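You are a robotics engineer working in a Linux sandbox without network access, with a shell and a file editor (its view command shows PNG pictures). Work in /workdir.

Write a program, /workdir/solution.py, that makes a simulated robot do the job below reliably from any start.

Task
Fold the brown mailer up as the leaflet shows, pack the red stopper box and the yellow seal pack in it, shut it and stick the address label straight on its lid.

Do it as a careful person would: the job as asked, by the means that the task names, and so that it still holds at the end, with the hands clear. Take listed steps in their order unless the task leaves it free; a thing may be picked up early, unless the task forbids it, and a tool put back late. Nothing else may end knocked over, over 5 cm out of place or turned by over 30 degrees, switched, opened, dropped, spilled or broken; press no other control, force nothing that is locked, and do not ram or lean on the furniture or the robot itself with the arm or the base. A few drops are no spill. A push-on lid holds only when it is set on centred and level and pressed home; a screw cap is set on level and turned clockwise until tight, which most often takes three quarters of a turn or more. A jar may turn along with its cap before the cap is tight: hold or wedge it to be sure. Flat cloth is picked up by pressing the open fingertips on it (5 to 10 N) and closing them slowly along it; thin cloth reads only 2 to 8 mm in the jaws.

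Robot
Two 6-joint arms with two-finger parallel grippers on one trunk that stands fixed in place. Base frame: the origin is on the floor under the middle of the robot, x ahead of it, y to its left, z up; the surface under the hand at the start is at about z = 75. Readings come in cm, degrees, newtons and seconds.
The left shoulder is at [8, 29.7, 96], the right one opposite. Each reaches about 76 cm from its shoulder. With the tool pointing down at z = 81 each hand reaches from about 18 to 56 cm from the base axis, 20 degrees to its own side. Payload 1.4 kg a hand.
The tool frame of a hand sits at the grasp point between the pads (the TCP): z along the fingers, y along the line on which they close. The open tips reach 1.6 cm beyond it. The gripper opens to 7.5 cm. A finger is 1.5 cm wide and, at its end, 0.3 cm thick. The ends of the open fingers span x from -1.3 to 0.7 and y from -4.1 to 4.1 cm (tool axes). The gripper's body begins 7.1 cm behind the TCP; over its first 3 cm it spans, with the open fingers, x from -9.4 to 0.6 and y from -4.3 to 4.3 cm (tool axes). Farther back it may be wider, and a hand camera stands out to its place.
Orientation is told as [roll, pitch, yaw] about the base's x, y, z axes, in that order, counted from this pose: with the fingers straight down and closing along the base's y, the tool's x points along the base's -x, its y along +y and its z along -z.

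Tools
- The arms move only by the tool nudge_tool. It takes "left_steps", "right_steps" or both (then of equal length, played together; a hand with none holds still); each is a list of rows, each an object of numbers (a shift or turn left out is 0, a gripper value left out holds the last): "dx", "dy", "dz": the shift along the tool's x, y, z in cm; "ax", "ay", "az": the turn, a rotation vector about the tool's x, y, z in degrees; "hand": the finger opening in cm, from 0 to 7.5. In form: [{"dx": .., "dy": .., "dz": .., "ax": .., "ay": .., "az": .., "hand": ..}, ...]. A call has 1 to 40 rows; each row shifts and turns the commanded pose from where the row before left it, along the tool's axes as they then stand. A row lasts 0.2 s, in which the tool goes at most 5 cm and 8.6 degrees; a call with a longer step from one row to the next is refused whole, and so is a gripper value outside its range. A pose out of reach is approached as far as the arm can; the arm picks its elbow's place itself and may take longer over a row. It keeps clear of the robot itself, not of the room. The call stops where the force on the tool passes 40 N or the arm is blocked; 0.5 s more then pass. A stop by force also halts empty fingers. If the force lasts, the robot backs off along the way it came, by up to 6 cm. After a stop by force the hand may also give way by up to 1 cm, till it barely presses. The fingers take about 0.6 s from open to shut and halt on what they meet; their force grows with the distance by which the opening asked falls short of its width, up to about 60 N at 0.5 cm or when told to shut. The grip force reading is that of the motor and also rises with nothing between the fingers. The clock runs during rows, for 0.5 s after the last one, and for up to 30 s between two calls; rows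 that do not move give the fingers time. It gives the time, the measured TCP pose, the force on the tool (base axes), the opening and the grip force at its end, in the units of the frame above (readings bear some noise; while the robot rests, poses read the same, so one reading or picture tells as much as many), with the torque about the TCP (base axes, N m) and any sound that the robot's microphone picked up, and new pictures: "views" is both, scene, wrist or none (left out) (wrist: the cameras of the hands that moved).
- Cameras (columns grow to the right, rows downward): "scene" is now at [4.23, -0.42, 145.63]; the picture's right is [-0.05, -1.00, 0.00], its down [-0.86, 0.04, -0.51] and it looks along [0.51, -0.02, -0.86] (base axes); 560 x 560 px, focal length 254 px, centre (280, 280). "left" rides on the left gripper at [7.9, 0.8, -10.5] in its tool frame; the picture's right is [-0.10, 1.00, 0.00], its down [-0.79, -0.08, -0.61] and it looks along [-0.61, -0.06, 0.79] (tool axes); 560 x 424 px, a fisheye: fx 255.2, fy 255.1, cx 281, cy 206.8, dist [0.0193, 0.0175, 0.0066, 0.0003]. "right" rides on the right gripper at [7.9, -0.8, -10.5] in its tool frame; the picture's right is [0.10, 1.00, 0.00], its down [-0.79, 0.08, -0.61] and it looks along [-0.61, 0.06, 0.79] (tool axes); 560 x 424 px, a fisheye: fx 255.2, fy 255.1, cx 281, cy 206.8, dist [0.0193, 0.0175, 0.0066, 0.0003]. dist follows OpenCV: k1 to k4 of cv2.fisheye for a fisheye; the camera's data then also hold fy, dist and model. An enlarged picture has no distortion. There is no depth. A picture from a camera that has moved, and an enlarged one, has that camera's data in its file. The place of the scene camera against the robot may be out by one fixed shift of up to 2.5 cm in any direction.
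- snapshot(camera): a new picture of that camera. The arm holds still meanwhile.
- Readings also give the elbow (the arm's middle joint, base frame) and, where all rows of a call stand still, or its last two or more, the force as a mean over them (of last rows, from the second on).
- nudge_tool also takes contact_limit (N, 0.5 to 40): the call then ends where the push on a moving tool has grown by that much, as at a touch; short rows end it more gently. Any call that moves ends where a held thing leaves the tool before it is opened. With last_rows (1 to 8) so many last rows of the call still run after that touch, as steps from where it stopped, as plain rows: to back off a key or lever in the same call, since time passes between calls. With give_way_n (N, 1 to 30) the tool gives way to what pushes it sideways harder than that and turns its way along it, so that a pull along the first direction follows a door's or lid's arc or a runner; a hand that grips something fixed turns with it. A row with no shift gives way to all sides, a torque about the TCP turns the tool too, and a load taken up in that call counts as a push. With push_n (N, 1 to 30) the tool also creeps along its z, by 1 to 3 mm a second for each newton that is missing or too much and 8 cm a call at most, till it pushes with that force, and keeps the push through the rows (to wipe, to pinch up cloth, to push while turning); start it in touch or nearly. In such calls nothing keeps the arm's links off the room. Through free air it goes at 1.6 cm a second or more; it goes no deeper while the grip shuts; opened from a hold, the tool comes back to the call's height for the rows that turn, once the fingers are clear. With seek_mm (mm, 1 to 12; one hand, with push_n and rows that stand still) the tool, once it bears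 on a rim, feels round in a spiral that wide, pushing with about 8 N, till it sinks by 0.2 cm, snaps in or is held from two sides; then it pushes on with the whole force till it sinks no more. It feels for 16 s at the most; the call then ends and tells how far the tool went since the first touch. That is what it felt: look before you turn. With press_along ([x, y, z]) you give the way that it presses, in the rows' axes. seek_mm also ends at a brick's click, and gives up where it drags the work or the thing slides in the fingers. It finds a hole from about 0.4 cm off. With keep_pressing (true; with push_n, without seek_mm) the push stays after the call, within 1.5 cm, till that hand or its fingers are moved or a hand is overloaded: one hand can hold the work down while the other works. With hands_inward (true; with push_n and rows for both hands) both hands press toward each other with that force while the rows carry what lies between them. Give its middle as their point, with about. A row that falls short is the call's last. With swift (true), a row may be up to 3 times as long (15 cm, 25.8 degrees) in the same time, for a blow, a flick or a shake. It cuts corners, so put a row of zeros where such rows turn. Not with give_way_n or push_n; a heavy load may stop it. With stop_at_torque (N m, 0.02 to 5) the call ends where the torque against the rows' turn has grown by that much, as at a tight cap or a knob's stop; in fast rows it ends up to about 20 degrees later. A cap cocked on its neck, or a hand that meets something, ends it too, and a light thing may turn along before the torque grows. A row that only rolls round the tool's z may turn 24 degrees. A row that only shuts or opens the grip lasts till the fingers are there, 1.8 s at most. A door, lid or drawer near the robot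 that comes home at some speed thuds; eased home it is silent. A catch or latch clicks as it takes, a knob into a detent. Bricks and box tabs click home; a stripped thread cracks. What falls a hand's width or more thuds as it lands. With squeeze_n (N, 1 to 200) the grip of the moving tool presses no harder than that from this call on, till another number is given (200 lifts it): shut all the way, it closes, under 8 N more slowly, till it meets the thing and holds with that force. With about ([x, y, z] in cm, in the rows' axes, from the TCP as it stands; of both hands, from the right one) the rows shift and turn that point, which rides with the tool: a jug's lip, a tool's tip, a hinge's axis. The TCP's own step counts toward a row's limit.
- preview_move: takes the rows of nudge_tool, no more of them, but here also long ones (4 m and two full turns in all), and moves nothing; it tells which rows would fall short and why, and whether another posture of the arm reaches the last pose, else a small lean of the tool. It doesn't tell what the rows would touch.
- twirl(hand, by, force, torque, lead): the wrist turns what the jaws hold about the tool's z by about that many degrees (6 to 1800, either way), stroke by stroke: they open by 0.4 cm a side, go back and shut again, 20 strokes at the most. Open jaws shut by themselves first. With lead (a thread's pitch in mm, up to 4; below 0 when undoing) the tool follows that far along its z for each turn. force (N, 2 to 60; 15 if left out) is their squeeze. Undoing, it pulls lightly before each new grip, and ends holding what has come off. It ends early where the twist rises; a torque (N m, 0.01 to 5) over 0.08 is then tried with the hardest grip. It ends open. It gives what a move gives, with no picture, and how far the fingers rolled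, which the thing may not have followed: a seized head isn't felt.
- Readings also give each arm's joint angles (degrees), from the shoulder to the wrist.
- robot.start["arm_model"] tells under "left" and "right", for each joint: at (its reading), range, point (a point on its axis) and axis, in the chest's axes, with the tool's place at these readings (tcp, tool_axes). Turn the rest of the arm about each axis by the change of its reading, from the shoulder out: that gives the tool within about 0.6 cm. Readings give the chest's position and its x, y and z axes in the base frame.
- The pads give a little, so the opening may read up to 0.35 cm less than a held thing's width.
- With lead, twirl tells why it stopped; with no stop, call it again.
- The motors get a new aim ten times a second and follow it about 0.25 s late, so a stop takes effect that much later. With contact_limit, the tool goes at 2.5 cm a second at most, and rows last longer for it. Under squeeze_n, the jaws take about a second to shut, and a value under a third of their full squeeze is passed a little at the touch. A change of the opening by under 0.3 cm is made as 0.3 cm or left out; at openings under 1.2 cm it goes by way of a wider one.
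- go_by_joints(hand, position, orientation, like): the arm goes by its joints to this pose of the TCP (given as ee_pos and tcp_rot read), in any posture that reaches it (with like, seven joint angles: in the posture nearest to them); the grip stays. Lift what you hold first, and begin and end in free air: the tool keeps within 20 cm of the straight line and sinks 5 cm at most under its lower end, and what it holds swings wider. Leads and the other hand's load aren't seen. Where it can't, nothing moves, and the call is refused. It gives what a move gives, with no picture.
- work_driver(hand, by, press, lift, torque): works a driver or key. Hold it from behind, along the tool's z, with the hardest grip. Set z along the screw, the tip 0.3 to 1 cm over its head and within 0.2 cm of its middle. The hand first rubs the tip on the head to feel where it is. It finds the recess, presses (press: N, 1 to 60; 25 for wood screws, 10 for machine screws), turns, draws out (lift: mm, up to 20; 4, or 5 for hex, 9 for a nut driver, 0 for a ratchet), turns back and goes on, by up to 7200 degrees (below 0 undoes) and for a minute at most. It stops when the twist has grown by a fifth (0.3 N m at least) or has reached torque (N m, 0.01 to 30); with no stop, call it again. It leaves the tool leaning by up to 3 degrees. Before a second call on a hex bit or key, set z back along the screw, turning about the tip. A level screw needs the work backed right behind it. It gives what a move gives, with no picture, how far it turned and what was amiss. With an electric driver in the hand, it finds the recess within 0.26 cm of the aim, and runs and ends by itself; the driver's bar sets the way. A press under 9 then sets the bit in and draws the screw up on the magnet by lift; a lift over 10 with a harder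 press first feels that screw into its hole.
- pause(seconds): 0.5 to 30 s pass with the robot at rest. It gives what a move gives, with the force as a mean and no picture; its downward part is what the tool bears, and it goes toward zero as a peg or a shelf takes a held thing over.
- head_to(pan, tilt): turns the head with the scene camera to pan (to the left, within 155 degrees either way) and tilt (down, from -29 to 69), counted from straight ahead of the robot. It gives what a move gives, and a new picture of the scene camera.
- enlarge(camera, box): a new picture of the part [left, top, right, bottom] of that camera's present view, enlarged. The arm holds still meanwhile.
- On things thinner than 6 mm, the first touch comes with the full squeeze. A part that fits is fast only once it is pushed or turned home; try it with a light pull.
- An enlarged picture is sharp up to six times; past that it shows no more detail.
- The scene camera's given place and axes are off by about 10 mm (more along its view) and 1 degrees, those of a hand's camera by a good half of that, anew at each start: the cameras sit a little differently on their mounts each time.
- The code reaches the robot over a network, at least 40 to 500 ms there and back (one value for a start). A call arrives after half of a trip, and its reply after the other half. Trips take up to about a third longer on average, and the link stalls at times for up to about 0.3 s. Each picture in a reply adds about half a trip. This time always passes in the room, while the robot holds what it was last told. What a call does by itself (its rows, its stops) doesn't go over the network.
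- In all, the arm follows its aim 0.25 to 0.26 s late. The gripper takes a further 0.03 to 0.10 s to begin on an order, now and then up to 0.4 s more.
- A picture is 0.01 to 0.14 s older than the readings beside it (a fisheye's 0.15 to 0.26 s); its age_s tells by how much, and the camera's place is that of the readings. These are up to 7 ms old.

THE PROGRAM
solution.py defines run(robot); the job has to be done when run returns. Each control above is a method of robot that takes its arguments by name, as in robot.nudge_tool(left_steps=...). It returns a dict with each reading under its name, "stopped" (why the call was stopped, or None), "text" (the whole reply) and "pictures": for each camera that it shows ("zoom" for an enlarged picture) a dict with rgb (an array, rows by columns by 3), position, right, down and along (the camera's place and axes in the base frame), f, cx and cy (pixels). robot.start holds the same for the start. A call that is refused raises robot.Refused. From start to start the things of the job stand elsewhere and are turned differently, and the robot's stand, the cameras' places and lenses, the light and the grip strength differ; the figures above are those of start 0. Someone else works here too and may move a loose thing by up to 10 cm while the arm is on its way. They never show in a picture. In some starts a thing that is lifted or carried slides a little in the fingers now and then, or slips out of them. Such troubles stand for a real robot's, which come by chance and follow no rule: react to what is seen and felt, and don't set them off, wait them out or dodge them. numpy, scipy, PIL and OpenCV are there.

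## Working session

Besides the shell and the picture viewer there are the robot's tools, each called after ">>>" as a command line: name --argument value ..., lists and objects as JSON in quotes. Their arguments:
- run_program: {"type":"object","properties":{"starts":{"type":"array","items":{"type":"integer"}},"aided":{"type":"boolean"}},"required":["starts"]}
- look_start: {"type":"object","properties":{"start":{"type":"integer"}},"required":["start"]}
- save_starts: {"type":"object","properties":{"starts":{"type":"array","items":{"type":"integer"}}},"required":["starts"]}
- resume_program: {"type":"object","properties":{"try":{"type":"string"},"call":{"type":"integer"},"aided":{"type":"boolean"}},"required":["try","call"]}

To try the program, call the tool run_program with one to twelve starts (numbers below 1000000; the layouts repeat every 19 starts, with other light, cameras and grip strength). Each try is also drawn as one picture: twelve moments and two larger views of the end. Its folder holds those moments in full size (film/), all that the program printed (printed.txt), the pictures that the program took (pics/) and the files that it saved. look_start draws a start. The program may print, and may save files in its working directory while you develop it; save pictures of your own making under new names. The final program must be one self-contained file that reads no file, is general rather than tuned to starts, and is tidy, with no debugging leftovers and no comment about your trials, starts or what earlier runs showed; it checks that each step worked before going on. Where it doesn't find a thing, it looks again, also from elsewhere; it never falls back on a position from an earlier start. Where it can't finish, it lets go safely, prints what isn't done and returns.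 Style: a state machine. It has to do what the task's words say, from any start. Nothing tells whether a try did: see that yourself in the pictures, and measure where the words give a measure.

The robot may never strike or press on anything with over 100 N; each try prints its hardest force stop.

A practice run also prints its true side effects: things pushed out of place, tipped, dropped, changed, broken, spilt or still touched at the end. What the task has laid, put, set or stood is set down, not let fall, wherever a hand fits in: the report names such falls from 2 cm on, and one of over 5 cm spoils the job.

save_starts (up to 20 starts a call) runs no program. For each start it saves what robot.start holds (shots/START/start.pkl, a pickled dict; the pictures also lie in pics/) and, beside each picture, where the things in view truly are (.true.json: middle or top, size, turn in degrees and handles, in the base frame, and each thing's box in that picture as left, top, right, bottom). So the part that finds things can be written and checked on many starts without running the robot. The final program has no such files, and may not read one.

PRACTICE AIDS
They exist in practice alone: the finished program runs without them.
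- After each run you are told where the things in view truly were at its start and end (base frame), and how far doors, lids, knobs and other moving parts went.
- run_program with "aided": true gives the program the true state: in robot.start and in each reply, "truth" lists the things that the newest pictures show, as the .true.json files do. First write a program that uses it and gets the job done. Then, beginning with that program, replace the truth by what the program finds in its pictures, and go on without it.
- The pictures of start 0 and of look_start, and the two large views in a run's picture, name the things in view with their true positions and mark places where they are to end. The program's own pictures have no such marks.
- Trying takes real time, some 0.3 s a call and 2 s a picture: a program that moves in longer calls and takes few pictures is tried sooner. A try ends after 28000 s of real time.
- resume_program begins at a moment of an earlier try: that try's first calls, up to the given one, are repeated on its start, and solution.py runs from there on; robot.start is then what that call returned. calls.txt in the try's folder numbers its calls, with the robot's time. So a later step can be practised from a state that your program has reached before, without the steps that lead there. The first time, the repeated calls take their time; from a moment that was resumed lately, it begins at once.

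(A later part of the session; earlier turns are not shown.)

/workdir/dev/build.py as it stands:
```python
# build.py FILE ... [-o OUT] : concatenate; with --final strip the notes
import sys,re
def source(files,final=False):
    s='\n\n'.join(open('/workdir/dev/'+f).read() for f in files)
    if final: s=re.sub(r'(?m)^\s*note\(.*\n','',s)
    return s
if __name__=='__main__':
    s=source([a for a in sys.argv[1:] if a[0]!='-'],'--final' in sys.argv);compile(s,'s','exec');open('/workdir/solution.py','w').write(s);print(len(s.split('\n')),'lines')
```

```bash
cd /workdir/runs; for s in 20 21 31; do echo "=== $s"; grep -v '^[0-9]*    \.' 040_start$s/log.txt | cut -c1-220 | head -70; done; cat ../dev/rp.py
```

```text
=== 20
0 == survey 1 t 0.00
4   T M [42.8,10.3,75.1] 32.0 0; red st [39.3,44.2,76.4] 102.0 0; yellow [56.3,44.5,75.9] 173.0 0; addres [57.1,-29.1,82.5] -24.0 0; red sc [51.5,-52.0,76.7] -90.0 0
4 blank 0.70 0.73 [44.7,11.9,72.6] [0.0,0.2,32.6]
6 sight left 0.64 [3.0,2.6,0.6] [2.7,2.2,-1.2] [0.2,0.3,0.1]
6 route left 4 0
8 sight left 0.65 [3.3,2.5,0.0] [2.4,2.8,-0.9] [-0.0,0.3,0.1]
8 route left 4 0
10 sight left 0.78 [2.4,2.7,0.3] [2.1,2.1,-0.9] [0.2,-0.1,0.2]
13 sight right 0.56 [0.0,2.0,0.1] [2.0,1.1,0.2] [0.2,0.1,0.2]
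13 route right 4 0
15 sight right 0.81 [1.0,1.5,-0.6] [2.4,1.5,0.4] [0.2,-0.2,0.1]
15 route right 4 0
17 sight right 0.60 [-0.7,1.1,-0.8] [2.2,0.9,0.1] [-0.1,0.1,0.1]
19   look 0.80 [44.9,11.9,32.6]
19 calibrated left [-0.4,1.2,1.2,1.2,1.5,-0.4] [-0.1,0.3,0.0] [2.2,1.9,0.0] [-0.3,0.1,0.1,-0.3,0.1,-0.1,0.5,-0.2,-0.0,-0.1,0.2,0.2,0.2,0.3,-0.1]
19 calibrated right [-0.4,0.4,0.4,0.4,-0.7,0.2] [0.1,-0.3,-0.0] [2.2,1.9,0.0] [0.1,-0.5,-0.3,-0.9,-0.0,-0.0,0.8,0.5,0.4,-0.1,0.1,0.1,0.1,-0.1,0.0]
21 label 1.03 [56.9,-28.8,-23.5] 0.97
26 TROUBLE did not find the yellow seal pack
28 == survey 2 t 57.80
30 blank 0.77 0.74 [42.8,10.0,74.9] [0.0,-0.1,32.6]
32 sight left 0.61 [3.0,2.7,0.7] [0.5,0.2,-1.3] [0.2,0.3,0.1]
32 route left 4 0
34 sight left 0.67 [3.4,2.7,0.1] [0.1,0.7,-1.0] [-0.0,0.2,0.1]
34 route left 4 0
36 sight left 0.78 [2.4,2.8,0.3] [-0.0,0.1,-1.0] [0.3,-0.1,0.2]
39 sight right 0.57 [0.1,2.0,0.0] [-0.2,-0.9,0.1] [0.2,0.0,0.2]
39 route right 4 0
41 sight right 0.80 [1.1,1.5,-0.7] [0.2,-0.5,0.3] [0.2,-0.1,0.1]
41 route right 4 0
43 sight right 0.60 [-0.7,1.0,-0.8] [-0.0,-1.1,0.1] [-0.1,0.1,0.1]
45   look 0.79 [42.7,9.9,32.6]
45 calibrated left [-0.4,1.3,1.3,1.3,1.5,-0.5] [-0.1,0.4,0.0] [-0.0,-0.1,0.0] [-0.2,0.1,0.0,-0.4,0.1,-0.1,0.5,-0.2,0.0,-0.1,0.2,0.2,0.2,0.2,-0.1]
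45 calibrated right [-0.5,0.4,0.4,0.4,-0.8,0.2] [0.1,-0.4,-0.0] [-0.0,-0.1,0.0] [0.1,-0.5,-0.3,-0.9,-0.1,0.0,0.8,0.5,0.3,-0.1,0.1,0.1,0.1,-0.1,0.0]
47 label 1.03 [57.0,-28.8,-23.7] 0.97
52 TROUBLE did not find the yellow seal pack
52 == survey 3 t 108.00
54 blank 0.77 0.75 [42.7,10.0,75.0] [-0.0,-0.0,32.6]
56 sight left 0.61 [3.0,2.7,0.6] [0.5,0.2,-1.3] [0.2,0.3,0.1]
56 route left 4 0
58 sight left 0.67 [3.4,2.7,0.1] [0.1,0.6,-1.0] [-0.1,0.2,0.1]
58 route left 4 0
60 sight left 0.78 [2.4,2.8,0.3] [-0.0,0.2,-1.0] [0.3,-0.1,0.2]
63 sight right 0.56 [0.1,2.0,-0.0] [-0.2,-0.8,0.1] [0.1,0.1,0.2]
63 route right 4 0
65 sight right 0.80 [1.0,1.5,-0.7] [0.2,-0.4,0.3] [0.2,-0.1,0.1]
65 route right 4 0
67 sight right 0.60 [-0.7,1.1,-0.8] [-0.0,-1.0,0.1] [-0.1,0.1,0.1]
69   look 0.79 [42.7,10.0,32.6]
69 calibrated left [-0.3,1.3,1.3,1.3,1.5,-0.5] [-0.1,0.3,0.0] [-0.0,-0.0,0.0] [-0.3,0.1,0.1,-0.4,0.1,-0.1,0.6,-0.2,-0.0,-0.1,0.2,0.2,0.2,0.2,-0.1]
69 calibrated right [-0.4,0.4,0.4,0.4,-0.7,0.3] [0.1,-0.3,-0.0] [-0.0,-0.0,0.0] [0.1,-0.4,-0.3,-0.9,-0.0,0.0,0.8,0.5,0.3,-0.1,0.1,0.1,0.1,-0.1,0.0]
71 label 1.02 [57.0,-28.8,-23.7] 0.97
76 TROUBLE did not find the yellow seal pack
=== 21
0 == survey 1 t 0.00
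4   T M [41.4,2.8,75.1] -19.0 0; red st [23.8,29.3,76.4] -47.0 0; yellow [39.1,32.8,75.9] -15.0 0; addres [33.8,-35.4,82.5] 30.0 0; label  [37.3,-33.3,78.7] -60.0 0; red sc [41.5,-62.0,76.7] -90.0 0
4 blank 0.91 0.75 [41.1,3.0,74.8] [0.3,-0.3,-19.2]
6 sight left 0.65 [0.9,1.3,-1.0] [0.3,0.2,-1.2] [-0.4,-0.2,-0.4]
6 route left 4 0
8 sight left 0.61 [0.7,2.9,-0.7] [-0.1,0.9,-0.8] [-0.3,-0.4,-0.3]
8 route left 4 0
10 sight left 0.67 [0.5,2.4,-1.0] [-0.7,-0.4,-0.9] [-0.0,0.3,-0.4]
13 sight right 0.70 [-0.9,-1.7,0.6] [-0.6,0.0,-0.1] [0.4,-0.1,0.4]
13 route right 4 0
15 sight right 0.79 [0.4,-0.8,0.6] [-0.7,-0.1,-0.4] [0.2,-0.3,0.2]
15 route right 4 0
17 sight right 0.70 [-0.3,-2.4,0.3] [-0.8,0.4,-0.0] [-0.1,0.3,0.5]
19   look 0.81 [40.7,2.6,-19.2]
19 calibrated left [-0.9,0.9,0.9,0.9,-0.7,-1.9] [0.1,0.1,0.0] [-0.7,0.3,0.0] [-0.0,0.6,0.1,-0.2,-0.2,-0.2,0.1,-0.4,0.1,-0.2,0.2,0.2,0.2,-0.1,-0.3]
19 calibrated right [-1.5,-0.3,-0.3,-0.3,0.4,-2.3] [-0.1,-0.1,0.0] [-0.7,0.3,0.0] [0.2,-0.3,-0.3,-0.4,-0.2,0.2,0.3,0.6,0.2,-0.2,-0.0,-0.0,-0.0,0.1,-0.4]
21 label 0.89 [33.3,-35.2,29.1] 0.93
23 item yellow seal pack [45.2,48.7,88.2] 5.20 0.72
24 item yellow seal pack [45.2,51.5,-89.2] 5.20 0.73
25 item yellow seal pack [45.1,54.3,84.3] 5.20 0.66
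27 item yellow seal pack [45.8,52.9,-90.8] 5.20 0.67
29 item yellow seal pack [45.6,47.5,89.6] 5.20 0.79
32 item red stopper box [24.1,28.5,-47.2] 2.80 1.01
32 TROUBLE found no room to work on the mailer
34 == survey 2 t 90.70
36 blank 0.91 0.76 [41.4,2.3,74.9] [0.1,-0.1,-19.1]
38 sight left 0.65 [1.0,1.5,-1.0] [0.8,-0.4,-1.3] [-0.4,-0.2,-0.4]
38 route left 4 0
40 sight left 0.63 [0.8,2.9,-0.7] [0.4,0.5,-0.8] [-0.4,-0.4,-0.4]
40 route left 4 0
42 sight left 0.66 [0.5,2.3,-1.1] [-0.1,-0.9,-1.0] [-0.0,0.3,-0.4]
45 sight right 0.70 [-0.9,-1.5,0.5] [-0.0,-0.4,-0.1] [0.3,-0.1,0.3]
45 route right 4 0
47 sight right 0.80 [0.3,-0.8,0.6] [-0.2,-0.5,-0.4] [0.2,-0.3,0.2]
47 route right 4 0
49 sight right 0.71 [-0.3,-2.5,0.4] [-0.2,-0.0,-0.1] [-0.0,0.4,0.5]
51   look 0.80 [41.3,2.2,-19.1]
51 calibrated left [-0.8,0.9,0.9,0.9,-0.7,-1.7] [0.0,0.1,0.0] [-0.2,-0.1,0.0] [-0.0,0.5,0.0,-0.2,-0.1,-0.2,0.1,-0.3,0.1,-0.1,0.2,0.2,0.2,-0.1,-0.3]
51 calibrated right [-1.3,-0.3,-0.3,-0.3,0.5,-2.1] [-0.0,-0.1,0.0] [-0.2,-0.1,0.0] [0.2,-0.4,-0.3,-0.4,-0.2,0.2,0.3,0.6,0.1,-0.2,-0.0,-0.0,-0.0,0.1,-0.3]
53 label 0.90 [33.4,-35.3,28.8] 0.93
54 item yellow seal pack [45.3,49.7,-89.9] 5.20 0.71
56 item yellow seal pack [45.3,51.8,-87.9] 5.20 0.75
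58 item yellow seal pack [45.7,51.2,-90.7] 5.20 0.67
60 item yellow seal pack [45.6,48.0,89.2] 5.20 0.78
62 item red stopper box [24.1,28.5,-47.6] 2.80 1.01
62 TROUBLE found no room to work on the mailer
62 == survey 3 t 141.00
64 blank 0.91 0.76 [41.4,2.3,74.9] [0.0,-0.1,-19.1]
66 sight left 0.64 [1.4,1.6,-1.1] [1.0,-0.1,-1.2] [-0.4,-0.3,-0.4]
66 route left 4 0
68 sight left 0.63 [0.8,2.9,-0.7] [0.5,0.6,-0.8] [-0.3,-0.5,-0.3]
68 route left 4 0
70 sight left 0.66 [0.6,2.4,-1.0] [-0.0,-0.7,-1.0] [-0.1,0.3,-0.4]
73 sight right 0.71 [-0.9,-1.7,0.7] [0.1,-0.3,-0.1] [0.3,-0.1,0.3]
73 route right 4 0
75 sight right 0.78 [0.5,-0.9,0.7] [0.0,-0.4,-0.4] [0.2,-0.3,0.2]
75 route right 4 0
77 sight right 0.70 [-0.3,-2.5,0.4] [-0.1,0.0,0.0] [-0.0,0.3,0.5]
79   look 0.80 [41.3,2.3,-19.1]
79 calibrated left [-1.0,1.0,1.0,1.0,-0.7,-2.0] [0.0,0.1,0.0] [-0.0,-0.0,0.0] [-0.3,0.4,0.2,-0.0,-0.1,-0.3,0.2,-0.3,0.1,-0.2,0.2,0.2,0.2,-0.1,-0.3]
79 calibrated right [-1.3,-0.3,-0.3,-0.3,0.5,-2.2] [-0.0,-0.1,0.0] [-0.0,-0.0,0.0] [0.3,-0.3,-0.3,-0.5,-0.2,0.2,0.3,0.6,0.1,-0.2,-0.0,-0.0,-0.0,0.1,-0.4]
81 label 0.90 [33.4,-35.3,29.1] 0.93
82 item yellow seal pack [45.2,50.7,-89.9] 5.20 0.73
84 item yellow seal pack [45.3,52.1,-87.7] 5.20 0.73
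86 item yellow seal pack [45.6,51.1,-90.7] 5.20 0.68
88 item yellow seal pack [45.6,47.9,-90.4] 5.20 0.78
90 item yellow seal pack [47.3,52.6,-89.0] 5.20 0.70
91 TROUBLE did not find the yellow seal pack
=== 31
0 == survey 1 t 0.00
4   T M [43.9,-4.7,75.1] 231.0 0; red st [39.8,24.1,76.4] 167.0 0; yellow [62.0,17.2,75.9] -81.0 0; addres [50.8,-35.2,82.5] 9.0 0; label  [54.8,-34.5,78.7] -81.0 0
4 blank 0.64 0.46 [43.3,-2.4,73.5] [0.6,0.2,-130.7]
6 sight left 0.62 [0.8,3.5,0.2] [-0.5,2.6,-0.3] [-0.4,-0.1,-0.4]
6 route left 4 0
8 sight left 0.47 [1.2,2.3,0.6] [-0.2,2.7,-0.3] [-0.4,-0.3,-0.3]
8 route left 4 0
10 sight left 0.62 [0.9,3.5,-0.0] [-0.7,2.6,-0.5] [-0.0,0.3,-0.5]
13 sight right 0.64 [1.6,-2.5,-2.3] [-0.2,2.6,-0.2] [0.3,-0.2,0.3]
13 route right 4 0
15 sight right 0.61 [1.7,-3.1,-2.9] [-0.5,1.8,-0.9] [0.1,-0.4,0.2]
15 route right 4 0
17 sight right 0.52 [0.7,-2.5,-2.5] [-1.3,3.4,-0.4] [0.1,0.4,0.5]
20   look 0.50 [42.8,-2.8,-130.7]
20 calibrated left [1.2,0.9,0.9,0.9,-0.1,1.7] [0.1,0.1,0.0] [-0.8,2.5,0.0] [-0.3,-0.1,-0.0,-0.0,0.3,-0.2,0.2,-0.2,0.3,0.2,0.2,0.2,0.2,-0.0,0.3]
20 calibrated right [-1.1,-1.1,-1.1,-1.1,0.2,1.6] [-0.1,-0.1,0.0] [-0.8,2.5,0.0] [-0.1,0.0,-0.2,-0.4,-0.0,0.3,0.6,0.0,-0.1,-0.2,-0.2,-0.2,-0.2,0.0,0.3]
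22 label 0.91 [49.7,-35.8,8.1] 0.97
24 item yellow seal pack [60.7,15.7,-78.5] 5.20 0.50
25 item yellow seal pack [41.5,53.8,88.1] 1.80 0.50
26 item yellow seal pack [50.0,61.4,91.5] 1.80 0.57
27 item yellow seal pack [78.2,27.8,75.7] 1.80 0.80
28 item yellow seal pack [71.7,27.1,74.0] 1.80 0.84
30 item red stopper box [39.1,23.7,-95.6] 2.80 0.35
32 item red stopper box [36.1,22.4,-61.2] 5.60 0.28
34 item red stopper box [40.4,25.0,44.4] 2.80 0.50
36 item red stopper box [39.0,24.3,-96.6] 2.80 0.34
37 TROUBLE did not find the red stopper box
39 == survey 2 t 70.90
41 blank 0.68 0.46 [43.7,-5.4,74.9] [0.3,-0.0,-130.6]
43 sight left 0.60 [0.7,3.5,0.2] [0.0,-0.1,-0.4] [-0.3,-0.1,-0.4]
43 route left 4 0
45 sight left 0.56 [1.1,2.2,0.7] [0.2,0.1,-0.4] [-0.4,-0.3,-0.3]
45 route left 4 0
47 sight left 0.63 [0.9,3.6,0.2] [-0.2,0.0,-0.5] [-0.1,0.2,-0.4]
50 sight right 0.53 [1.3,-2.2,-2.2] [0.1,0.1,-0.2] [0.3,-0.1,0.3]
50 route right 4 0
52 sight right 0.61 [1.6,-3.2,-2.8] [0.0,-0.8,-1.0] [0.1,-0.4,0.2]
52 route right 4 0
54 sight right 0.50 [0.7,-2.6,-2.5] [-0.9,0.7,-0.6] [0.1,0.3,0.5]
56   look 0.50 [43.4,-5.4,-130.6]
56 calibrated left [1.3,0.9,0.9,0.9,0.0,1.9] [0.1,0.1,0.0] [-0.3,-0.1,0.0] [-0.3,-0.1,0.0,-0.0,0.3,-0.1,0.2,-0.3,0.2,0.2,0.2,0.2,0.2,0.0,0.3]
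56 calibrated right [-1.0,-1.1,-1.1,-1.1,0.2,1.6] [-0.1,-0.1,0.0] [-0.3,-0.1,0.0] [0.1,-0.2,-0.2,-0.5,0.0,0.2,0.5,0.2,0.0,-0.2,-0.2,-0.2,-0.2,0.0,0.3]
58 label 0.89 [49.8,-35.8,8.1] 0.98
59 item yellow seal pack None None 0
61 item yellow seal pack [60.8,15.7,-79.2] 5.20 0.55
62 item yellow seal pack [45.2,56.3,41.6] 1.80 0.38
63 item yellow seal pack [40.8,55.0,-81.6] 1.80 0.55
64 item yellow seal pack None None 0
65 item yellow seal pack [46.8,30.3,-1.9] 1.80 0.61
66 item yellow seal pack None None 0
67 item yellow seal pack [55.6,29.6,-7.0] 1.80 0.47
68 item yellow seal pack [62.5,34.3,10.1] 5.20 0.59
70 item yellow seal pack [59.5,15.9,-79.5] 5.20 0.60
71 item yellow seal pack [50.1,60.7,43.6] 1.80 0.49
72 item yellow seal pack [51.5,60.0,6.5] 5.20 0.53
73 item yellow seal pack [49.0,54.3,54.5] 5.20 0.42
74 item yellow seal pack [44.3,57.7,40.3] 1.80 0.39
75 item yellow seal pack [47.1,29.9,-2.5] 1.80 0.57
76 item yellow seal pack None None 0
78 item yellow seal pack [61.6,15.8,-73.8] 1.80 0.33
79 item yellow seal pack None None 0
80 item yellow seal pack [49.8,30.3,-5.7] 5.20 0.60
81 item yellow seal pack None None 0
82 item yellow seal pack [53.9,57.3,25.8] 1.80 0.44
83 item yellow seal pack [59.6,60.4,42.7] 1.80 0.43
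85 item yellow seal pack [60.8,16.4,-78.0] 5.20 0.43
86 item yellow seal pack None None 0
87 item yellow seal pack [54.0,59.5,27.4] 1.80 0.70
88 item yellow seal pack [54.0,59.6,20.9] 1.80 0.45
89 item yellow seal pack [50.1,31.1,0.6] 1.80 0.60
# replay a logged run's survey offline: python rp.py RUN...
import sys,pickle,time,traceback;sys.path.insert(0,'/workdir/dev')
from build import source
_src=source(['fin/%s.py'%f for f in 'a_core b_shape c_arms d_plan e_eyes f_moves g_job'.split()]);open('/tmp/all.py','w').write(_src);exec(compile(_src,'/tmp/all.py','exec'))
def fmt(a): return ' '.join('%.2f'%x if isinstance(x,(float,np.floating)) else str(np.round(x,1).tolist()).replace(' ','') if isinstance(x,np.ndarray) else str(x) for x in a)
SHOW=('stations','TROUBLE','item','label','calibrated')
def note(*a):
    if a[0] in SHOW: print('    ',fmt(a)[:150])
class Replay:
    class Refused(Exception): pass
    def __init__(s,L,i=0): s.L=L;s.i=i;s.start=dict(L[max(i-1,0)][2])
    def __getattr__(s,name):
        def call(**k):
            if name in('nudge_tool','go_by_joints'):
                j=s.i
                while j<len(s.L) and s.L[j][0] in('nudge_tool','go_by_joints'): j+=1
                s.i=j;return {**s.L[j-1][2],'stopped':None}
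            for j in range(s.i,len(s.L)):
                n,a,r=s.L[j]
                if n==name and (n!='enlarge' or abs(np.array(a['box'])-k['box']).max()<14) and (n=='enlarge' or a==k):
                    if j<s.i+3: s.i=j+1
                    return r
            if name=='enlarge':
                p=dict([r for n,a,r in s.L[:s.i] if n=='head_to'][-1]['pictures']['scene']);l,t,r,b=k['box'];q=560/(r-l);print('     (upscaled)')
                p.update(rgb=cv2.resize(p['rgb'][t:b,l:r],(560,560),interpolation=cv2.INTER_CUBIC),f=p['f']*q,cx=(p['cx']-l)*q,cy=(p['cy']-t)*q);return dict(pictures=dict(zoom=p))
            return [r for n,a,r in s.L[:s.i] if n==name][-1]
        return call
def survey(run):
    L=pickle.load(open('/workdir/runs/%s/log.pkl'%run,'rb'));J=Job(Replay(L));J.park()
    try: J.survey()
    except Trouble as t: print('     TROUBLE',t)
    return J,L
if __name__=='__main__':
    ROOMS=pickle.load(open('/workdir/dev/rooms.pkl','rb'))
    for run in sys.argv[1:]:
        print(run);t=time.time();J,L=survey(run);print('     %.0fs'%(time.time()-t))
        if J.room: ROOMS[int(run.split('start')[1])%19]=(J.room.outline,J.room.fixed)
    pickle.dump(ROOMS,open('/workdir/dev/rooms.pkl','wb'))
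```

```bash
cd /workdir/dev; rm -f /tmp/a.png; cat > /tmp/s1.py <<'E'
import pickle,numpy as np,cv2
ims=[]
for s in (20,21,31):
    L=pickle.load(open('/workdir/runs/040_start%d/log.pkl'%s,'rb'))
    H=[r for n,a,r in L if n=='head_to']
    ims.append(H[1]['pictures']['scene']['rgb'])
cv2.imwrite('/tmp/a.png',np.hstack(ims)[...,::-1])
E
python /tmp/s1.py; ls /workdir/shots | wc -l; ls /workdir/shots | tr '\n' ' '
```

```text
36
0 1 10 104 109 11 111 12 123 13 14 142 15 16 17 18 2 28 3 33 35 4 47 5 52 54 6 66 7 71 73 8 85 9 90 92 
```

View /tmp/a.png

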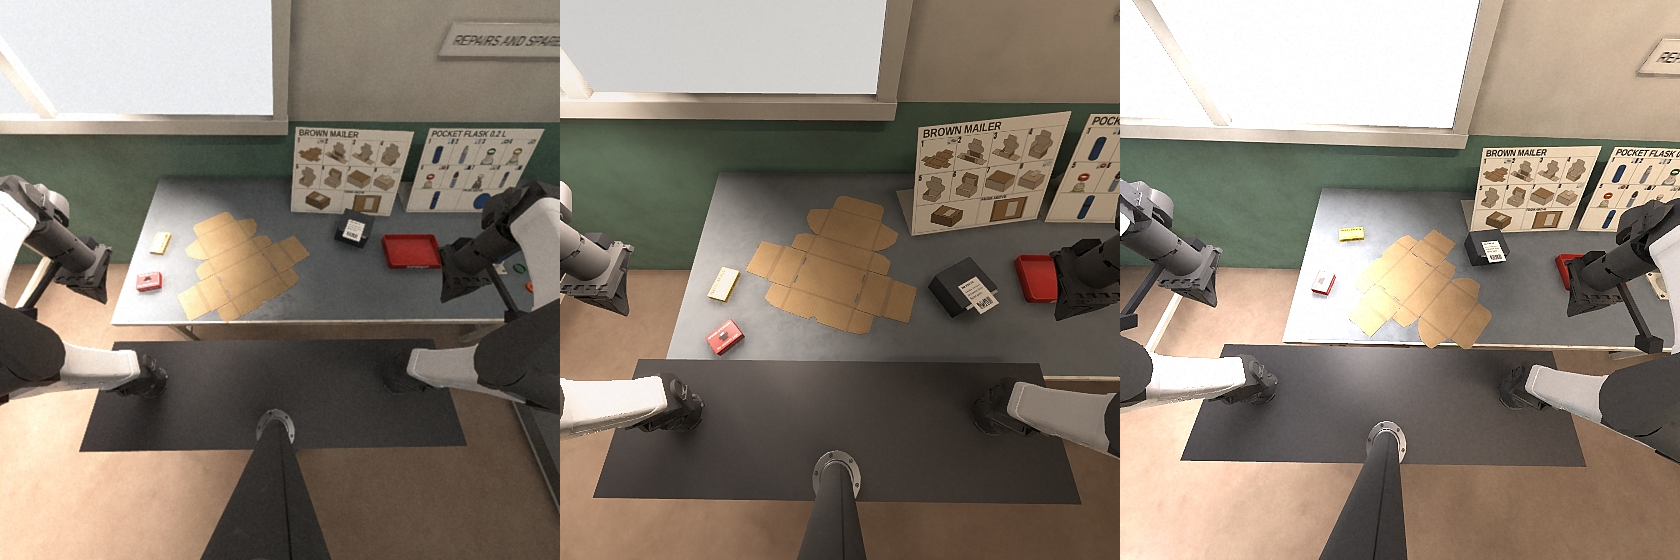

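```bash
cd /workdir/runs; for s in 29 36; do echo "=== $s"; grep -v '^[0-9]*    \.' 040_start$s/log.txt | grep -v 'sight\|route .* 4 0$' | cut -c1-200 | head -75; done
```

```text
=== 29
0 == survey 1 t 0.00
4   T M [37.4,-9.9,75.1] 8.0 0; red st [47.5,13.5,76.4] 151.0 0; yellow [43.4,25.2,75.9] 5.0 0; addres [46.9,-43.0,82.5] -25.0 0; label  [50.6,-44.7,78.7] -115.0 0
4 blank 0.91 0.81 [37.1,-9.4,75.8] [-0.2,0.9,8.2]
19   look 0.85 [38.1,-9.0,8.2]
19 calibrated left [-0.1,-0.7,-0.7,-0.7,-2.0,3.2] [-0.1,0.0,0.0] [0.6,0.5,0.0] [-0.1,0.2,0.1,-0.2,0.3,-0.2,0.4,-0.5,0.1,-0.0,-0.1,-0.1,-0.1,-0.3,0.5]
19 calibrated right [1.1,0.3,0.3,0.3,0.9,-3.2] [0.1,-0.0,0.0] [0.6,0.5,0.0] [0.1,0.2,-0.1,-0.5,-0.1,0.3,0.6,-0.1,-0.2,0.2,0.0,0.0,0.0,0.1,-0.5]
21 label 0.96 [46.8,-42.2,-24.9] 0.97
23 item yellow seal pack [43.4,25.4,5.7] 1.80 0.97
25 item red stopper box [47.4,13.6,-29.1] 2.80 1.02
25 stations [43.0,2.0,0.0] [37.0,2.0,5.0] [44.0,6.0,5.0] [40.0,2.0,5.0] [44.0,6.0,5.0]
25 == fold_back_ears 1 t 53.40
26   look 0.85 [37.5,-9.6,8.2] left back ear 2 right back ear 2
27 item yellow seal pack [43.4,25.4,5.7] 1.80 0.97
27 aside yellow seal pack ('left', Grasp(lean=30, back=0, askew=0, roll=0, end=0)) [43.4,25.4,5.7] [56.5,29.0,-41.1]
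31 TROUBLE did not get the yellow seal pack squarely
35 == fold_back_ears 2 t 82.20
36   T yellow [48.8,27.6,75.9] 4.0 0
36   look 0.84 [37.5,-9.5,8.2] left back ear 2 right back ear 2
37 item yellow seal pack [48.8,27.8,5.2] 1.80 0.98
38 item yellow seal pack [48.8,27.8,4.2] 1.80 0.98
38 aside yellow seal pack ('left', Grasp(lean=30, back=0, askew=0, roll=0, end=0)) [48.8,27.8,4.2] [56.5,29.0,-41.1]
50   T yellow [56.5,29.1,75.9] -41.0 0
50 item red stopper box [47.4,13.6,-29.1] 2.80 1.02
50 aside red stopper box ('left', Grasp(lean=30, back=0, askew=0, roll=0, end=0)) [47.4,13.6,-29.1] [65.5,23.0,-6.7]
65   T red st [65.6,23.2,76.4] 173.0 0
65   look 0.86 [37.5,-9.6,8.2]
68   T M [37.4,-9.9,75.2] 8.0 0
68   look 0.86 [37.5,-9.6,8.2]
73   T Rbear 17
73   look 0.86 [37.5,-9.6,8.2] right back ear 19
77 == fold_back_ears 3 t 169.60
80   T Rbear 92
80   look 0.83 [37.5,-9.6,8.2] left back ear 2 right back ear 93
81 item yellow seal pack [56.4,29.2,-41.5] 1.80 1.01
82 item red stopper box [65.5,23.5,-7.1] 2.80 1.01
84   look 0.83 [37.5,-9.6,8.2]
89   T M [35.1,1.1,75.2] 0.0 0; Rbear 91
89   look 0.83 [35.1,1.3,-0.3]
92 == fold_back_ears 4 t 195.80
94   look 0.83 [35.1,1.3,-0.3] left back ear 2 right back ear 92
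95 item yellow seal pack [56.4,29.2,-41.4] 1.80 1.01
96 item red stopper box [65.5,23.5,-7.0] 2.80 1.01
98   look 0.85 [35.1,1.3,-0.3]
101   T Rbear 90
101   look 0.84 [35.1,1.3,-0.3]
106   T Lbear 14
106   look 0.85 [35.1,1.3,-0.3] left back ear 15
110 == fold_back_ears 5 t 240.70
113   T M [35.1,1.1,75.1] 0.0 0; Lbear 92
113   look 0.81 [35.1,1.3,-0.3] left back ear 92 right back ear 90
113 == raise_front_wall 1 t 249.20
114   look 0.81 [35.1,1.3,-0.4] front wall 1
115 item yellow seal pack [56.4,29.2,-41.4] 1.80 1.01
116 item red stopper box [65.5,23.5,-7.0] 2.80 1.01
118   look 0.82 [35.1,1.3,-0.3]
123   T M [42.4,1.9,75.2] -1.0 0; Lbear 90
123   look 0.83 [42.4,2.2,-1.0]
133   T M [43.5,1.8,75.2] 0.0 1; fwall 24; bwall 1; Lbear 91; Louter 1
133   look 0.72 [43.6,2.1,-0.3] front wall 23
136   !! right hand out of reach, approached as far as the arm can row 7 (row 7: the arm would meet the other arm; short by 0.7 cm and 1.0 degrees)
136 TROUBLE a pose was out of reach
144 anchored right [-0.2,-0.1,-0.7] [-0.1,-0.1,-0.1] [-0.2,-0.1,-0.4]
145 == raise_front_wall 2 t 317.80
146   T M [43.6,1.7,75.1] 0.0 0; Lfear -41; Rfear -41; Louter 0
146   look 0.73 [43.6,2.0,0.3] front wall 93
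146 == fold_front_ears 1 t 317.80
147   look 0.79 [43.6,2.0,0.3] left front ear -42 right front ear -41
148 item yellow seal pack [56.4,29.2,-41.3] 1.80 1.01
149 item red stopper box [65.5,23.5,-7.1] 2.80 1.01
151   T bwall 0; fwall 92; tuck 1
151   look 0.79 [43.6,2.0,0.3]
156   T M [38.4,1.8,75.2] 3.0 0; bwall 2; lid -1
156   look 0.75 [38.5,2.1,3.3]
158   T M [36.9,1.7,75.2] 5.0 0
158   look 0.76 [37.0,2.0,4.9]
=== 36
0 == survey 1 t 0.00
4   T M [41.4,-2.8,75.1] 9.0 0; red st [53.2,23.1,76.4] -175.0 0; yellow [75.7,12.2,75.9] -44.0 0; addres [59.4,-33.2,82.5] -17.0 0
4 blank 0.82 0.63 [42.1,-3.8,74.6] [-0.6,-0.0,9.6]
19   look 0.69 [42.1,-3.1,9.6]
19 calibrated left [-1.1,-0.5,-0.5,-0.5,1.3,-1.4] [-0.1,-0.1,-0.0] [0.6,-0.4,0.0] [-0.3,-0.1,0.1,0.0,-0.0,-0.1,0.2,0.1,-0.1,-0.2,-0.1,-0.1,-0.1,0.2,-0.2]
19 calibrated right [-0.1,-0.3,-0.3,-0.3,-1.2,1.2] [0.1,0.1,0.0] [0.6,-0.4,0.0] [-0.0,0.1,-0.3,-0.4,-0.0,0.4,0.6,0.0,-0.1,-0.0,-0.1,-0.1,-0.1,-0.2,0.2]
21 label 1.00 [59.6,-32.6,-16.3] 0.97
23 item yellow seal pack [75.5,12.6,-43.2] 1.80 1.00
25 item red stopper box [52.8,23.1,6.3] 2.80 1.02
25 stations [43.0,2.0,0.0] [36.0,0.0,0.0] [44.0,6.0,0.0] [39.0,0.0,0.0] [44.0,6.0,0.0]
25 == fold_back_ears 1 t 58.00
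28   look 0.69 [41.4,-2.7,9.6] left back ear 2 right back ear 2
29 item yellow seal pack [75.5,12.6,-43.3] 1.80 1.01
29 aside yellow seal pack ('left', Grasp(lean=52, back=4, askew=12, roll=0, end=0)) [75.5,12.6,-43.3] [65.5,26.0,-3.8]
33 TROUBLE did not get the yellow seal pack squarely
37 == fold_back_ears 2 t 88.40
38   T red st [52.5,23.3,76.4] -169.0 0; yellow [77.7,12.4,75.9] -63.0 0
38   look 0.69 [41.4,-2.7,9.6] left back ear 2 right back ear 2
39 item yellow seal pack [77.5,12.8,-61.8] 1.80 1.01
40 item red stopper box [52.1,23.2,11.7] 2.80 1.02
40 aside red stopper box ('left', Grasp(lean=30, back=0, askew=0, roll=0, end=0)) [52.1,23.2,11.7] [58.0,24.5,-6.0]
54   T red st [58.5,24.3,76.4] 172.0 0
54   look 0.69 [41.4,-2.7,9.6]
57   T M [41.4,-2.8,75.2] 9.0 0
57   look 0.68 [41.4,-2.7,9.6]
62   T Lbear 15
62   look 0.74 [41.4,-2.7,9.6] left back ear 13
66 == fold_back_ears 3 t 157.00
69   look 0.68 [41.4,-2.7,9.6] left back ear 93 right back ear 2
70 item yellow seal pack [77.5,12.8,-61.7] 1.80 1.01
71 item red stopper box [58.1,24.4,-6.6] 2.80 1.02
73   T Lbear 93
73   look 0.69 [41.4,-2.7,9.6]
78   T M [36.1,1.0,75.1] 0.0 0; Lbear 88; bwall 2; lid -1
78   look 0.57 [36.1,1.0,0.3]
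80   T M [34.9,2.0,75.2] -1.0 0
80   look 0.54 [34.9,2.0,-0.5]
83 == fold_back_ears 4 t 187.20
85   T M [34.9,2.0,75.1] -1.0 0
85   look 0.54 [34.8,2.0,-0.4] left back ear 89 right back ear 2
86 item yellow seal pack [77.5,12.8,-61.7] 1.80 1.01
87 item red stopper box [58.1,24.4,-6.5] 2.80 1.02
89   T bwall 1
89   look 0.54 [34.8,2.0,-0.4]
92   T M [34.9,2.0,75.2] -1.0 0; bwall 0; lid 0
92   look 0.54 [34.8,2.0,-0.4]
97   T Rbear 16
97   look 0.55 [34.8,2.0,-0.4] right back ear 17
101 == fold_back_ears 5 t 234.90
104   T M [34.9,2.0,75.1] -1.0 0; Rbear 92
104   look 0.55 [34.8,2.0,-0.4] left back ear 89 right back ear 94
104 == raise_front_wall 1 t 243.70
105   look 0.55 [34.8,2.0,-0.4] front wall 1
106 item yellow seal pack [77.5,12.8,-61.7] 1.80 1.01
107 item red stopper box [58.1,24.4,-6.6] 2.80 1.02
109   look 0.55 [34.8,2.0,-0.3]
114   T M [42.4,2.2,75.2] -2.0 0; Lbear 90
114   look 0.67 [42.3,2.2,-1.6]
124   T M [43.4,2.1,75.3] -1.0 1; fwall 16; bwall 1; Lbear 91; Louter 1
124   look 0.63 [43.4,2.1,-0.7] front wall 17
131   T M [43.4,2.1,75.1] -1.0 0; Lfear -41; Rfear -41; Louter 0
131   look 0.72 [43.4,2.1,-0.6] left front ear -40 right front ear -40
131 == raise_front_wall 2 t 310.80
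132   look 0.72 [43.4,2.1,-0.6] front wall 91
132 == fold_front_ears 1 t 310.80
133   look 0.72 [43.4,2.1,-0.6] left front ear -41 right front ear -42
134 item yellow seal pack [77.5,12.8,-61.7] 1.80 1.01
135 item red stopper box [58.1,24.4,-6.6] 2.80 1.02
137   T bwall 0; fwall 92; tuck 1
137   look 0.71 [43.4,2.1,-0.6]
142   T M [37.6,0.7,75.1] -2.0 0; Rbear 89; bwall 2
142   look 0.67 [37.6,0.7,-1.1]
144   T M [36.0,0.0,75.2] -1.0 0; fwall 91
144   look 0.65 [36.1,-0.0,-0.7]
152 == fold_front_ears 2 t 358.50
```

```bash
cd /workdir/runs; f(){ grep -v '^[0-9]*    \.' 040_start$1/log.txt | grep -v 'sight\|route .* 4 0$\|item\|calibrated' | awk -v a=$2 -v b=$3 '$1>=a && $1<=b' | cut -c1-210; }; echo 29; f 29 158 400; echo 23; f 23 25 400 | awk '/raise_front_wall 1/{p=1} p'; echo 25; f 25 22 400
```

```text
29
158   T M [36.9,1.7,75.2] 5.0 0
158   look 0.76 [37.0,2.0,4.9]
161   !! left hand out of reach, approached as far as the arm can row 38 (row 38: the arm would meet the other arm; short by 0.2 cm and 4.0 degrees)
161 TROUBLE a pose was out of reach
23
85 == raise_front_wall 1 t 191.20
86   look 0.82 [34.1,1.8,0.4] front wall 1
90   look 0.82 [34.1,1.8,0.4]
95   T M [41.1,3.0,75.2] 0.0 0
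95   look 0.88 [41.1,4.0,-0.6]
98   !! stopped stopped in row 8 (right hand): the force on the tool passed its limit at 40 N (the readings are from after the stop); the commanded pose is now the measured one
98 TROUBLE stopped in row 8 (right hand): the force on the tool passed its limit at 40 N (the readings are from after the stop); the commanded pose is now the measured one
101   !! right hand out of reach, approached as far as the arm can row 2 (row 2: the arm would meet the robot's body; short by 0.5 cm and 0.0 degrees)
106 anchored right [-0.0,0.1,0.2] [-0.0,-0.1,0.1] [-0.6,0.3,-0.8]
108 anchored left [-0.4,0.1,0.3] [-0.5,-0.2,-0.4] [-0.1,-0.0,0.1]
108 == raise_front_wall 2 t 232.20
109   T M [43.5,2.5,75.2] 0.0 0
109   look 0.86 [43.6,3.5,-0.2] front wall -1
113   T Lbear 89; bwall -1; tuck 1
113   look 0.88 [43.6,3.5,-0.2]
118   T M [42.7,2.8,75.1] 0.0 0; bwall 1
118   look 0.85 [42.8,3.8,-0.1]
121   !! stopped stopped in row 11 (right hand): the force on the tool passed its limit at 40 N (the readings are from after the stop); the commanded pose is now the measured one
121 TROUBLE stopped in row 11 (right hand): the force on the tool passed its limit at 40 N (the readings are from after the stop); the commanded pose is now the measured one
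129 anchored right [0.0,-0.1,-0.3] [-0.0,-0.1,-0.2] [-0.4,0.1,-0.8]
131 anchored left [-0.2,-0.1,-0.2] [-0.8,-0.4,-0.7] [-0.0,-0.1,-0.2]
131 == raise_front_wall 3 t 272.30
132   T M [43.4,2.7,75.2] 0.0 0
132   look 0.86 [43.4,3.6,-0.0] front wall 0
136   T bwall 0
136   look 0.87 [43.4,3.6,-0.0]
141   T M [43.1,3.0,75.1] 1.0 0; bwall 2; Rbear 93
141   look 0.80 [43.1,4.0,0.5]
143   T M [42.1,3.0,75.1] 1.0 0
143   look 0.82 [42.1,3.9,0.4]
146   !! stopped stopped in row 11 (right hand): the force on the tool passed its limit at 40 N (the readings are from after the stop); the commanded pose is now the measured one
146 TROUBLE stopped in row 11 (right hand): the force on the tool passed its limit at 40 N (the readings are from after the stop); the commanded pose is now the measured one
25
25 stations [41.0,5.0,0.0] [37.0,2.0,5.0] [43.0,7.0,5.0] [39.0,2.0,5.0] [41.0,6.0,0.0]
25 == fold_back_ears 1 t 52.00
28   look 0.90 [38.9,2.5,4.5] left back ear 2 right back ear 2
30 aside red stopper box ('left', Grasp(lean=30, back=0, askew=0, roll=-10, end=0)) [21.5,21.1,-82.9] [28.0,35.0,52.8]
32   !! left hand out of reach, approached as far as the arm can row 2 (row 2: the arm would meet the robot's body; short by 0.9 cm and 0.0 degrees)
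32 TROUBLE a pose was out of reach
37 anchored left [0.1,-0.2,-0.3] [0.0,-0.1,-0.2] [-0.0,-0.0,-0.0]
37 == fold_back_ears 2 t 74.20
38   look 0.90 [38.9,2.5,4.5] left back ear 2 right back ear 2
40 aside red stopper box ('left', Grasp(lean=30, back=0, askew=0, roll=-10, end=0)) [21.5,21.2,-83.0] [28.0,35.0,52.8]
42   !! left hand out of reach, approached as far as the arm can row 2 (row 2: the arm would meet the robot's body; short by 0.8 cm and 0.0 degrees)
42 TROUBLE a pose was out of reach
47 anchored left [0.0,-0.1,-0.3] [0.0,0.0,-0.2] [-0.0,-0.0,-0.0]
47 == fold_back_ears 3 t 90.00
48   look 0.90 [38.9,2.5,4.5] left back ear 2 right back ear 2
50 aside red stopper box ('left', Grasp(lean=30, back=0, askew=0, roll=-10, end=0)) [21.5,21.1,-83.1] [28.0,35.0,52.8]
52   !! left hand out of reach, approached as far as the arm can row 2 (row 2: the arm would meet the robot's body; short by 0.8 cm and 0.0 degrees)
52 TROUBLE a pose was out of reach
```

```bash
cd /workdir/runs; f(){ grep -v '^[0-9]*    \.' 040_start$1/log.txt | grep -v 'sight\|route .* 4 0$\|item\|calibrated' | awk -v a=$2 -v b=$3 '$1>=a && $1<=b' | cut -c1-210; }; for s in 32 34; do echo $s; grep stations 040_start$s/log.txt; f $s 25 400 | awk '/raise_front_wall 1/{p=1} p'; done
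```

```text
32
25 stations [39.0,6.0,-5.0] [37.0,3.0,0.0] [43.0,7.0,0.0] [38.0,5.0,0.0] [41.0,7.0,-5.0]
91 == raise_front_wall 1 t 228.20
92   look 0.78 [29.4,4.2,-10.5] front wall 2
96   T Rbear 92
96   look 0.79 [29.4,4.2,-10.5]
101   T M [38.4,6.0,75.2] -7.0 0; Lbear 89; bwall -1
101   look 0.83 [38.4,6.2,-6.7]
102   !! stopped stopped in row 24 (right hand): the arm was blocked (arm near the robot's body); the commanded pose is now the measured one
102 TROUBLE stopped in row 24 (right hand): the arm was blocked (arm near the robot's body); the commanded pose is now the measured one
110 anchored right [0.1,-0.0,-0.2] [0.1,-0.0,-0.2] [-0.1,0.1,-0.5]
112 anchored left [0.1,-0.0,0.0] [0.0,0.1,-0.0] [-0.0,-0.1,-0.1]
112 == raise_front_wall 2 t 269.90
113   look 0.82 [38.4,6.2,-6.6] front wall -1
117   look 0.83 [38.4,6.2,-6.6]
120   T M [38.3,6.3,75.2] -7.0 0; Lbear 90; bwall 0
120   look 0.82 [38.4,6.5,-7.3]
121   !! stopped stopped in row 24 (right hand): the arm was blocked (arm near the robot's body); the commanded pose is now the measured one
121 TROUBLE stopped in row 24 (right hand): the arm was blocked (arm near the robot's body); the commanded pose is now the measured one
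129 anchored right [-0.0,-0.1,-0.1] [-0.0,-0.1,-0.1] [-0.2,0.2,-0.5]
131 anchored left [-0.1,0.1,0.1] [-0.1,0.0,0.0] [-0.0,-0.1,-0.1]
131 == raise_front_wall 3 t 307.10
132   T M [38.3,6.4,75.2] -8.0 0; Lbear 89
132   look 0.81 [38.4,6.5,-7.4] front wall -0
136   look 0.82 [38.4,6.5,-7.4]
139   T M [38.3,6.7,75.2] -8.0 0
139   look 0.83 [38.4,6.8,-7.9]
140   !! stopped stopped in row 25 (right hand): the arm was blocked (arm near the robot's body); the commanded pose is now the measured one
140 TROUBLE stopped in row 25 (right hand): the arm was blocked (arm near the robot's body); the commanded pose is now the measured one
34
25 stations [41.0,7.0,10.0] [36.0,4.0,5.0] [43.0,7.0,5.0] [37.0,6.0,5.0] [44.0,14.0,5.0]
91 == raise_front_wall 1 t 236.50
92   look 0.85 [36.8,6.4,2.8] front wall 1
96   T Rbear 94
96   look 0.85 [36.8,6.4,2.8]
101   T M [40.1,7.0,75.2] 10.0 0; Lbear 90; bwall -1; lid 1
101   look 0.85 [40.0,7.2,9.0]
104   !! right hand out of reach, approached as far as the arm can row 3 (row 3: the arm would meet the robot's body; short by 0.4 cm and 0.0 degrees)
104 TROUBLE a pose was out of reach
112 anchored right [0.5,-0.1,-0.2] [0.2,-0.1,-0.0] [-0.1,0.1,-0.5]
113 == raise_front_wall 2 t 279.70
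114   T M [40.7,6.7,75.2] 10.0 0; Lbear 91
114   look 0.84 [40.7,6.9,9.6] front wall -0
118   T bwall 0; lid 0; tuck 1
118   look 0.85 [40.7,6.9,9.5]
121   T M [40.6,6.8,75.2] 10.0 0; Lbear 90
121   look 0.85 [40.6,7.0,9.1]
131   T M [41.4,6.8,75.6] 11.0 4; fwall 14; bwall 4; Lbear 92; Louter 1
131   look 0.74 [41.5,7.1,9.3] front wall 20
133   !! stopped stopped in row 19 (right hand): the force on the tool passed its limit at 41 N (the readings are from after the stop); the commanded pose is now the measured one
133 TROUBLE stopped in row 19 (right hand): the force on the tool passed its limit at 41 N (the readings are from after the stop); the commanded pose is now the measured one
141 anchored right [0.1,-0.3,-0.5] [-0.0,0.0,-0.2] [-0.7,0.1,-0.8]
143 anchored left [0.0,-0.2,0.7] [0.0,0.0,0.1] [0.0,-0.0,-0.2]
143 == raise_front_wall 3 t 343.40
144   T M [43.2,7.0,75.2] 15.0 0; Louter 0; fwall 26
144   look 0.85 [43.2,7.1,14.6] front wall 25
148   T Lwing 1; bwall 0
148   look 0.86 [43.2,7.1,14.6]
153   T M [42.4,7.1,75.2] 12.0 0; Lbear 90; bwall 2
153   look 0.78 [42.4,7.3,11.0]
155   T M [41.2,6.7,75.1] 11.0 0
155   look 0.78 [41.2,6.9,10.0]
161   T M [41.1,6.8,75.1] 11.0 0; bwall 0
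161   look 0.84 [41.0,6.9,9.9]
161 route right 3 0
169   T fwall 20
169   look 0.56 [41.1,7.0,10.0] left front ear -20 right front ear -5
169 == raise_front_wall 4 t 406.60
170   look 0.78 [41.1,6.9,10.0] front wall 19
173   look 0.75 [41.1,6.9,10.0]
173 route right 3 0
181   look 0.56 [41.1,7.0,10.0] left front ear -25 right front ear -22
181 == raise_front_wall 5 t 455.50
182   look 0.72 [41.1,7.0,10.0] front wall 19
185   look 0.68 [41.1,7.0,10.0]
185 route right 3 0
193   look 0.56 [41.1,7.0,10.1] left front ear -3 right front ear -2
193 == raise_front_wall 6 t 504.40
194   look 0.86 [41.1,7.0,10.1] front wall 19
197   look 0.84 [41.1,7.0,10.0]
197 route right 3 0
205   look 0.56 [41.1,7.0,10.1] left front ear -3 right front ear -2
205 == raise_front_wall 7 t 553.60
```

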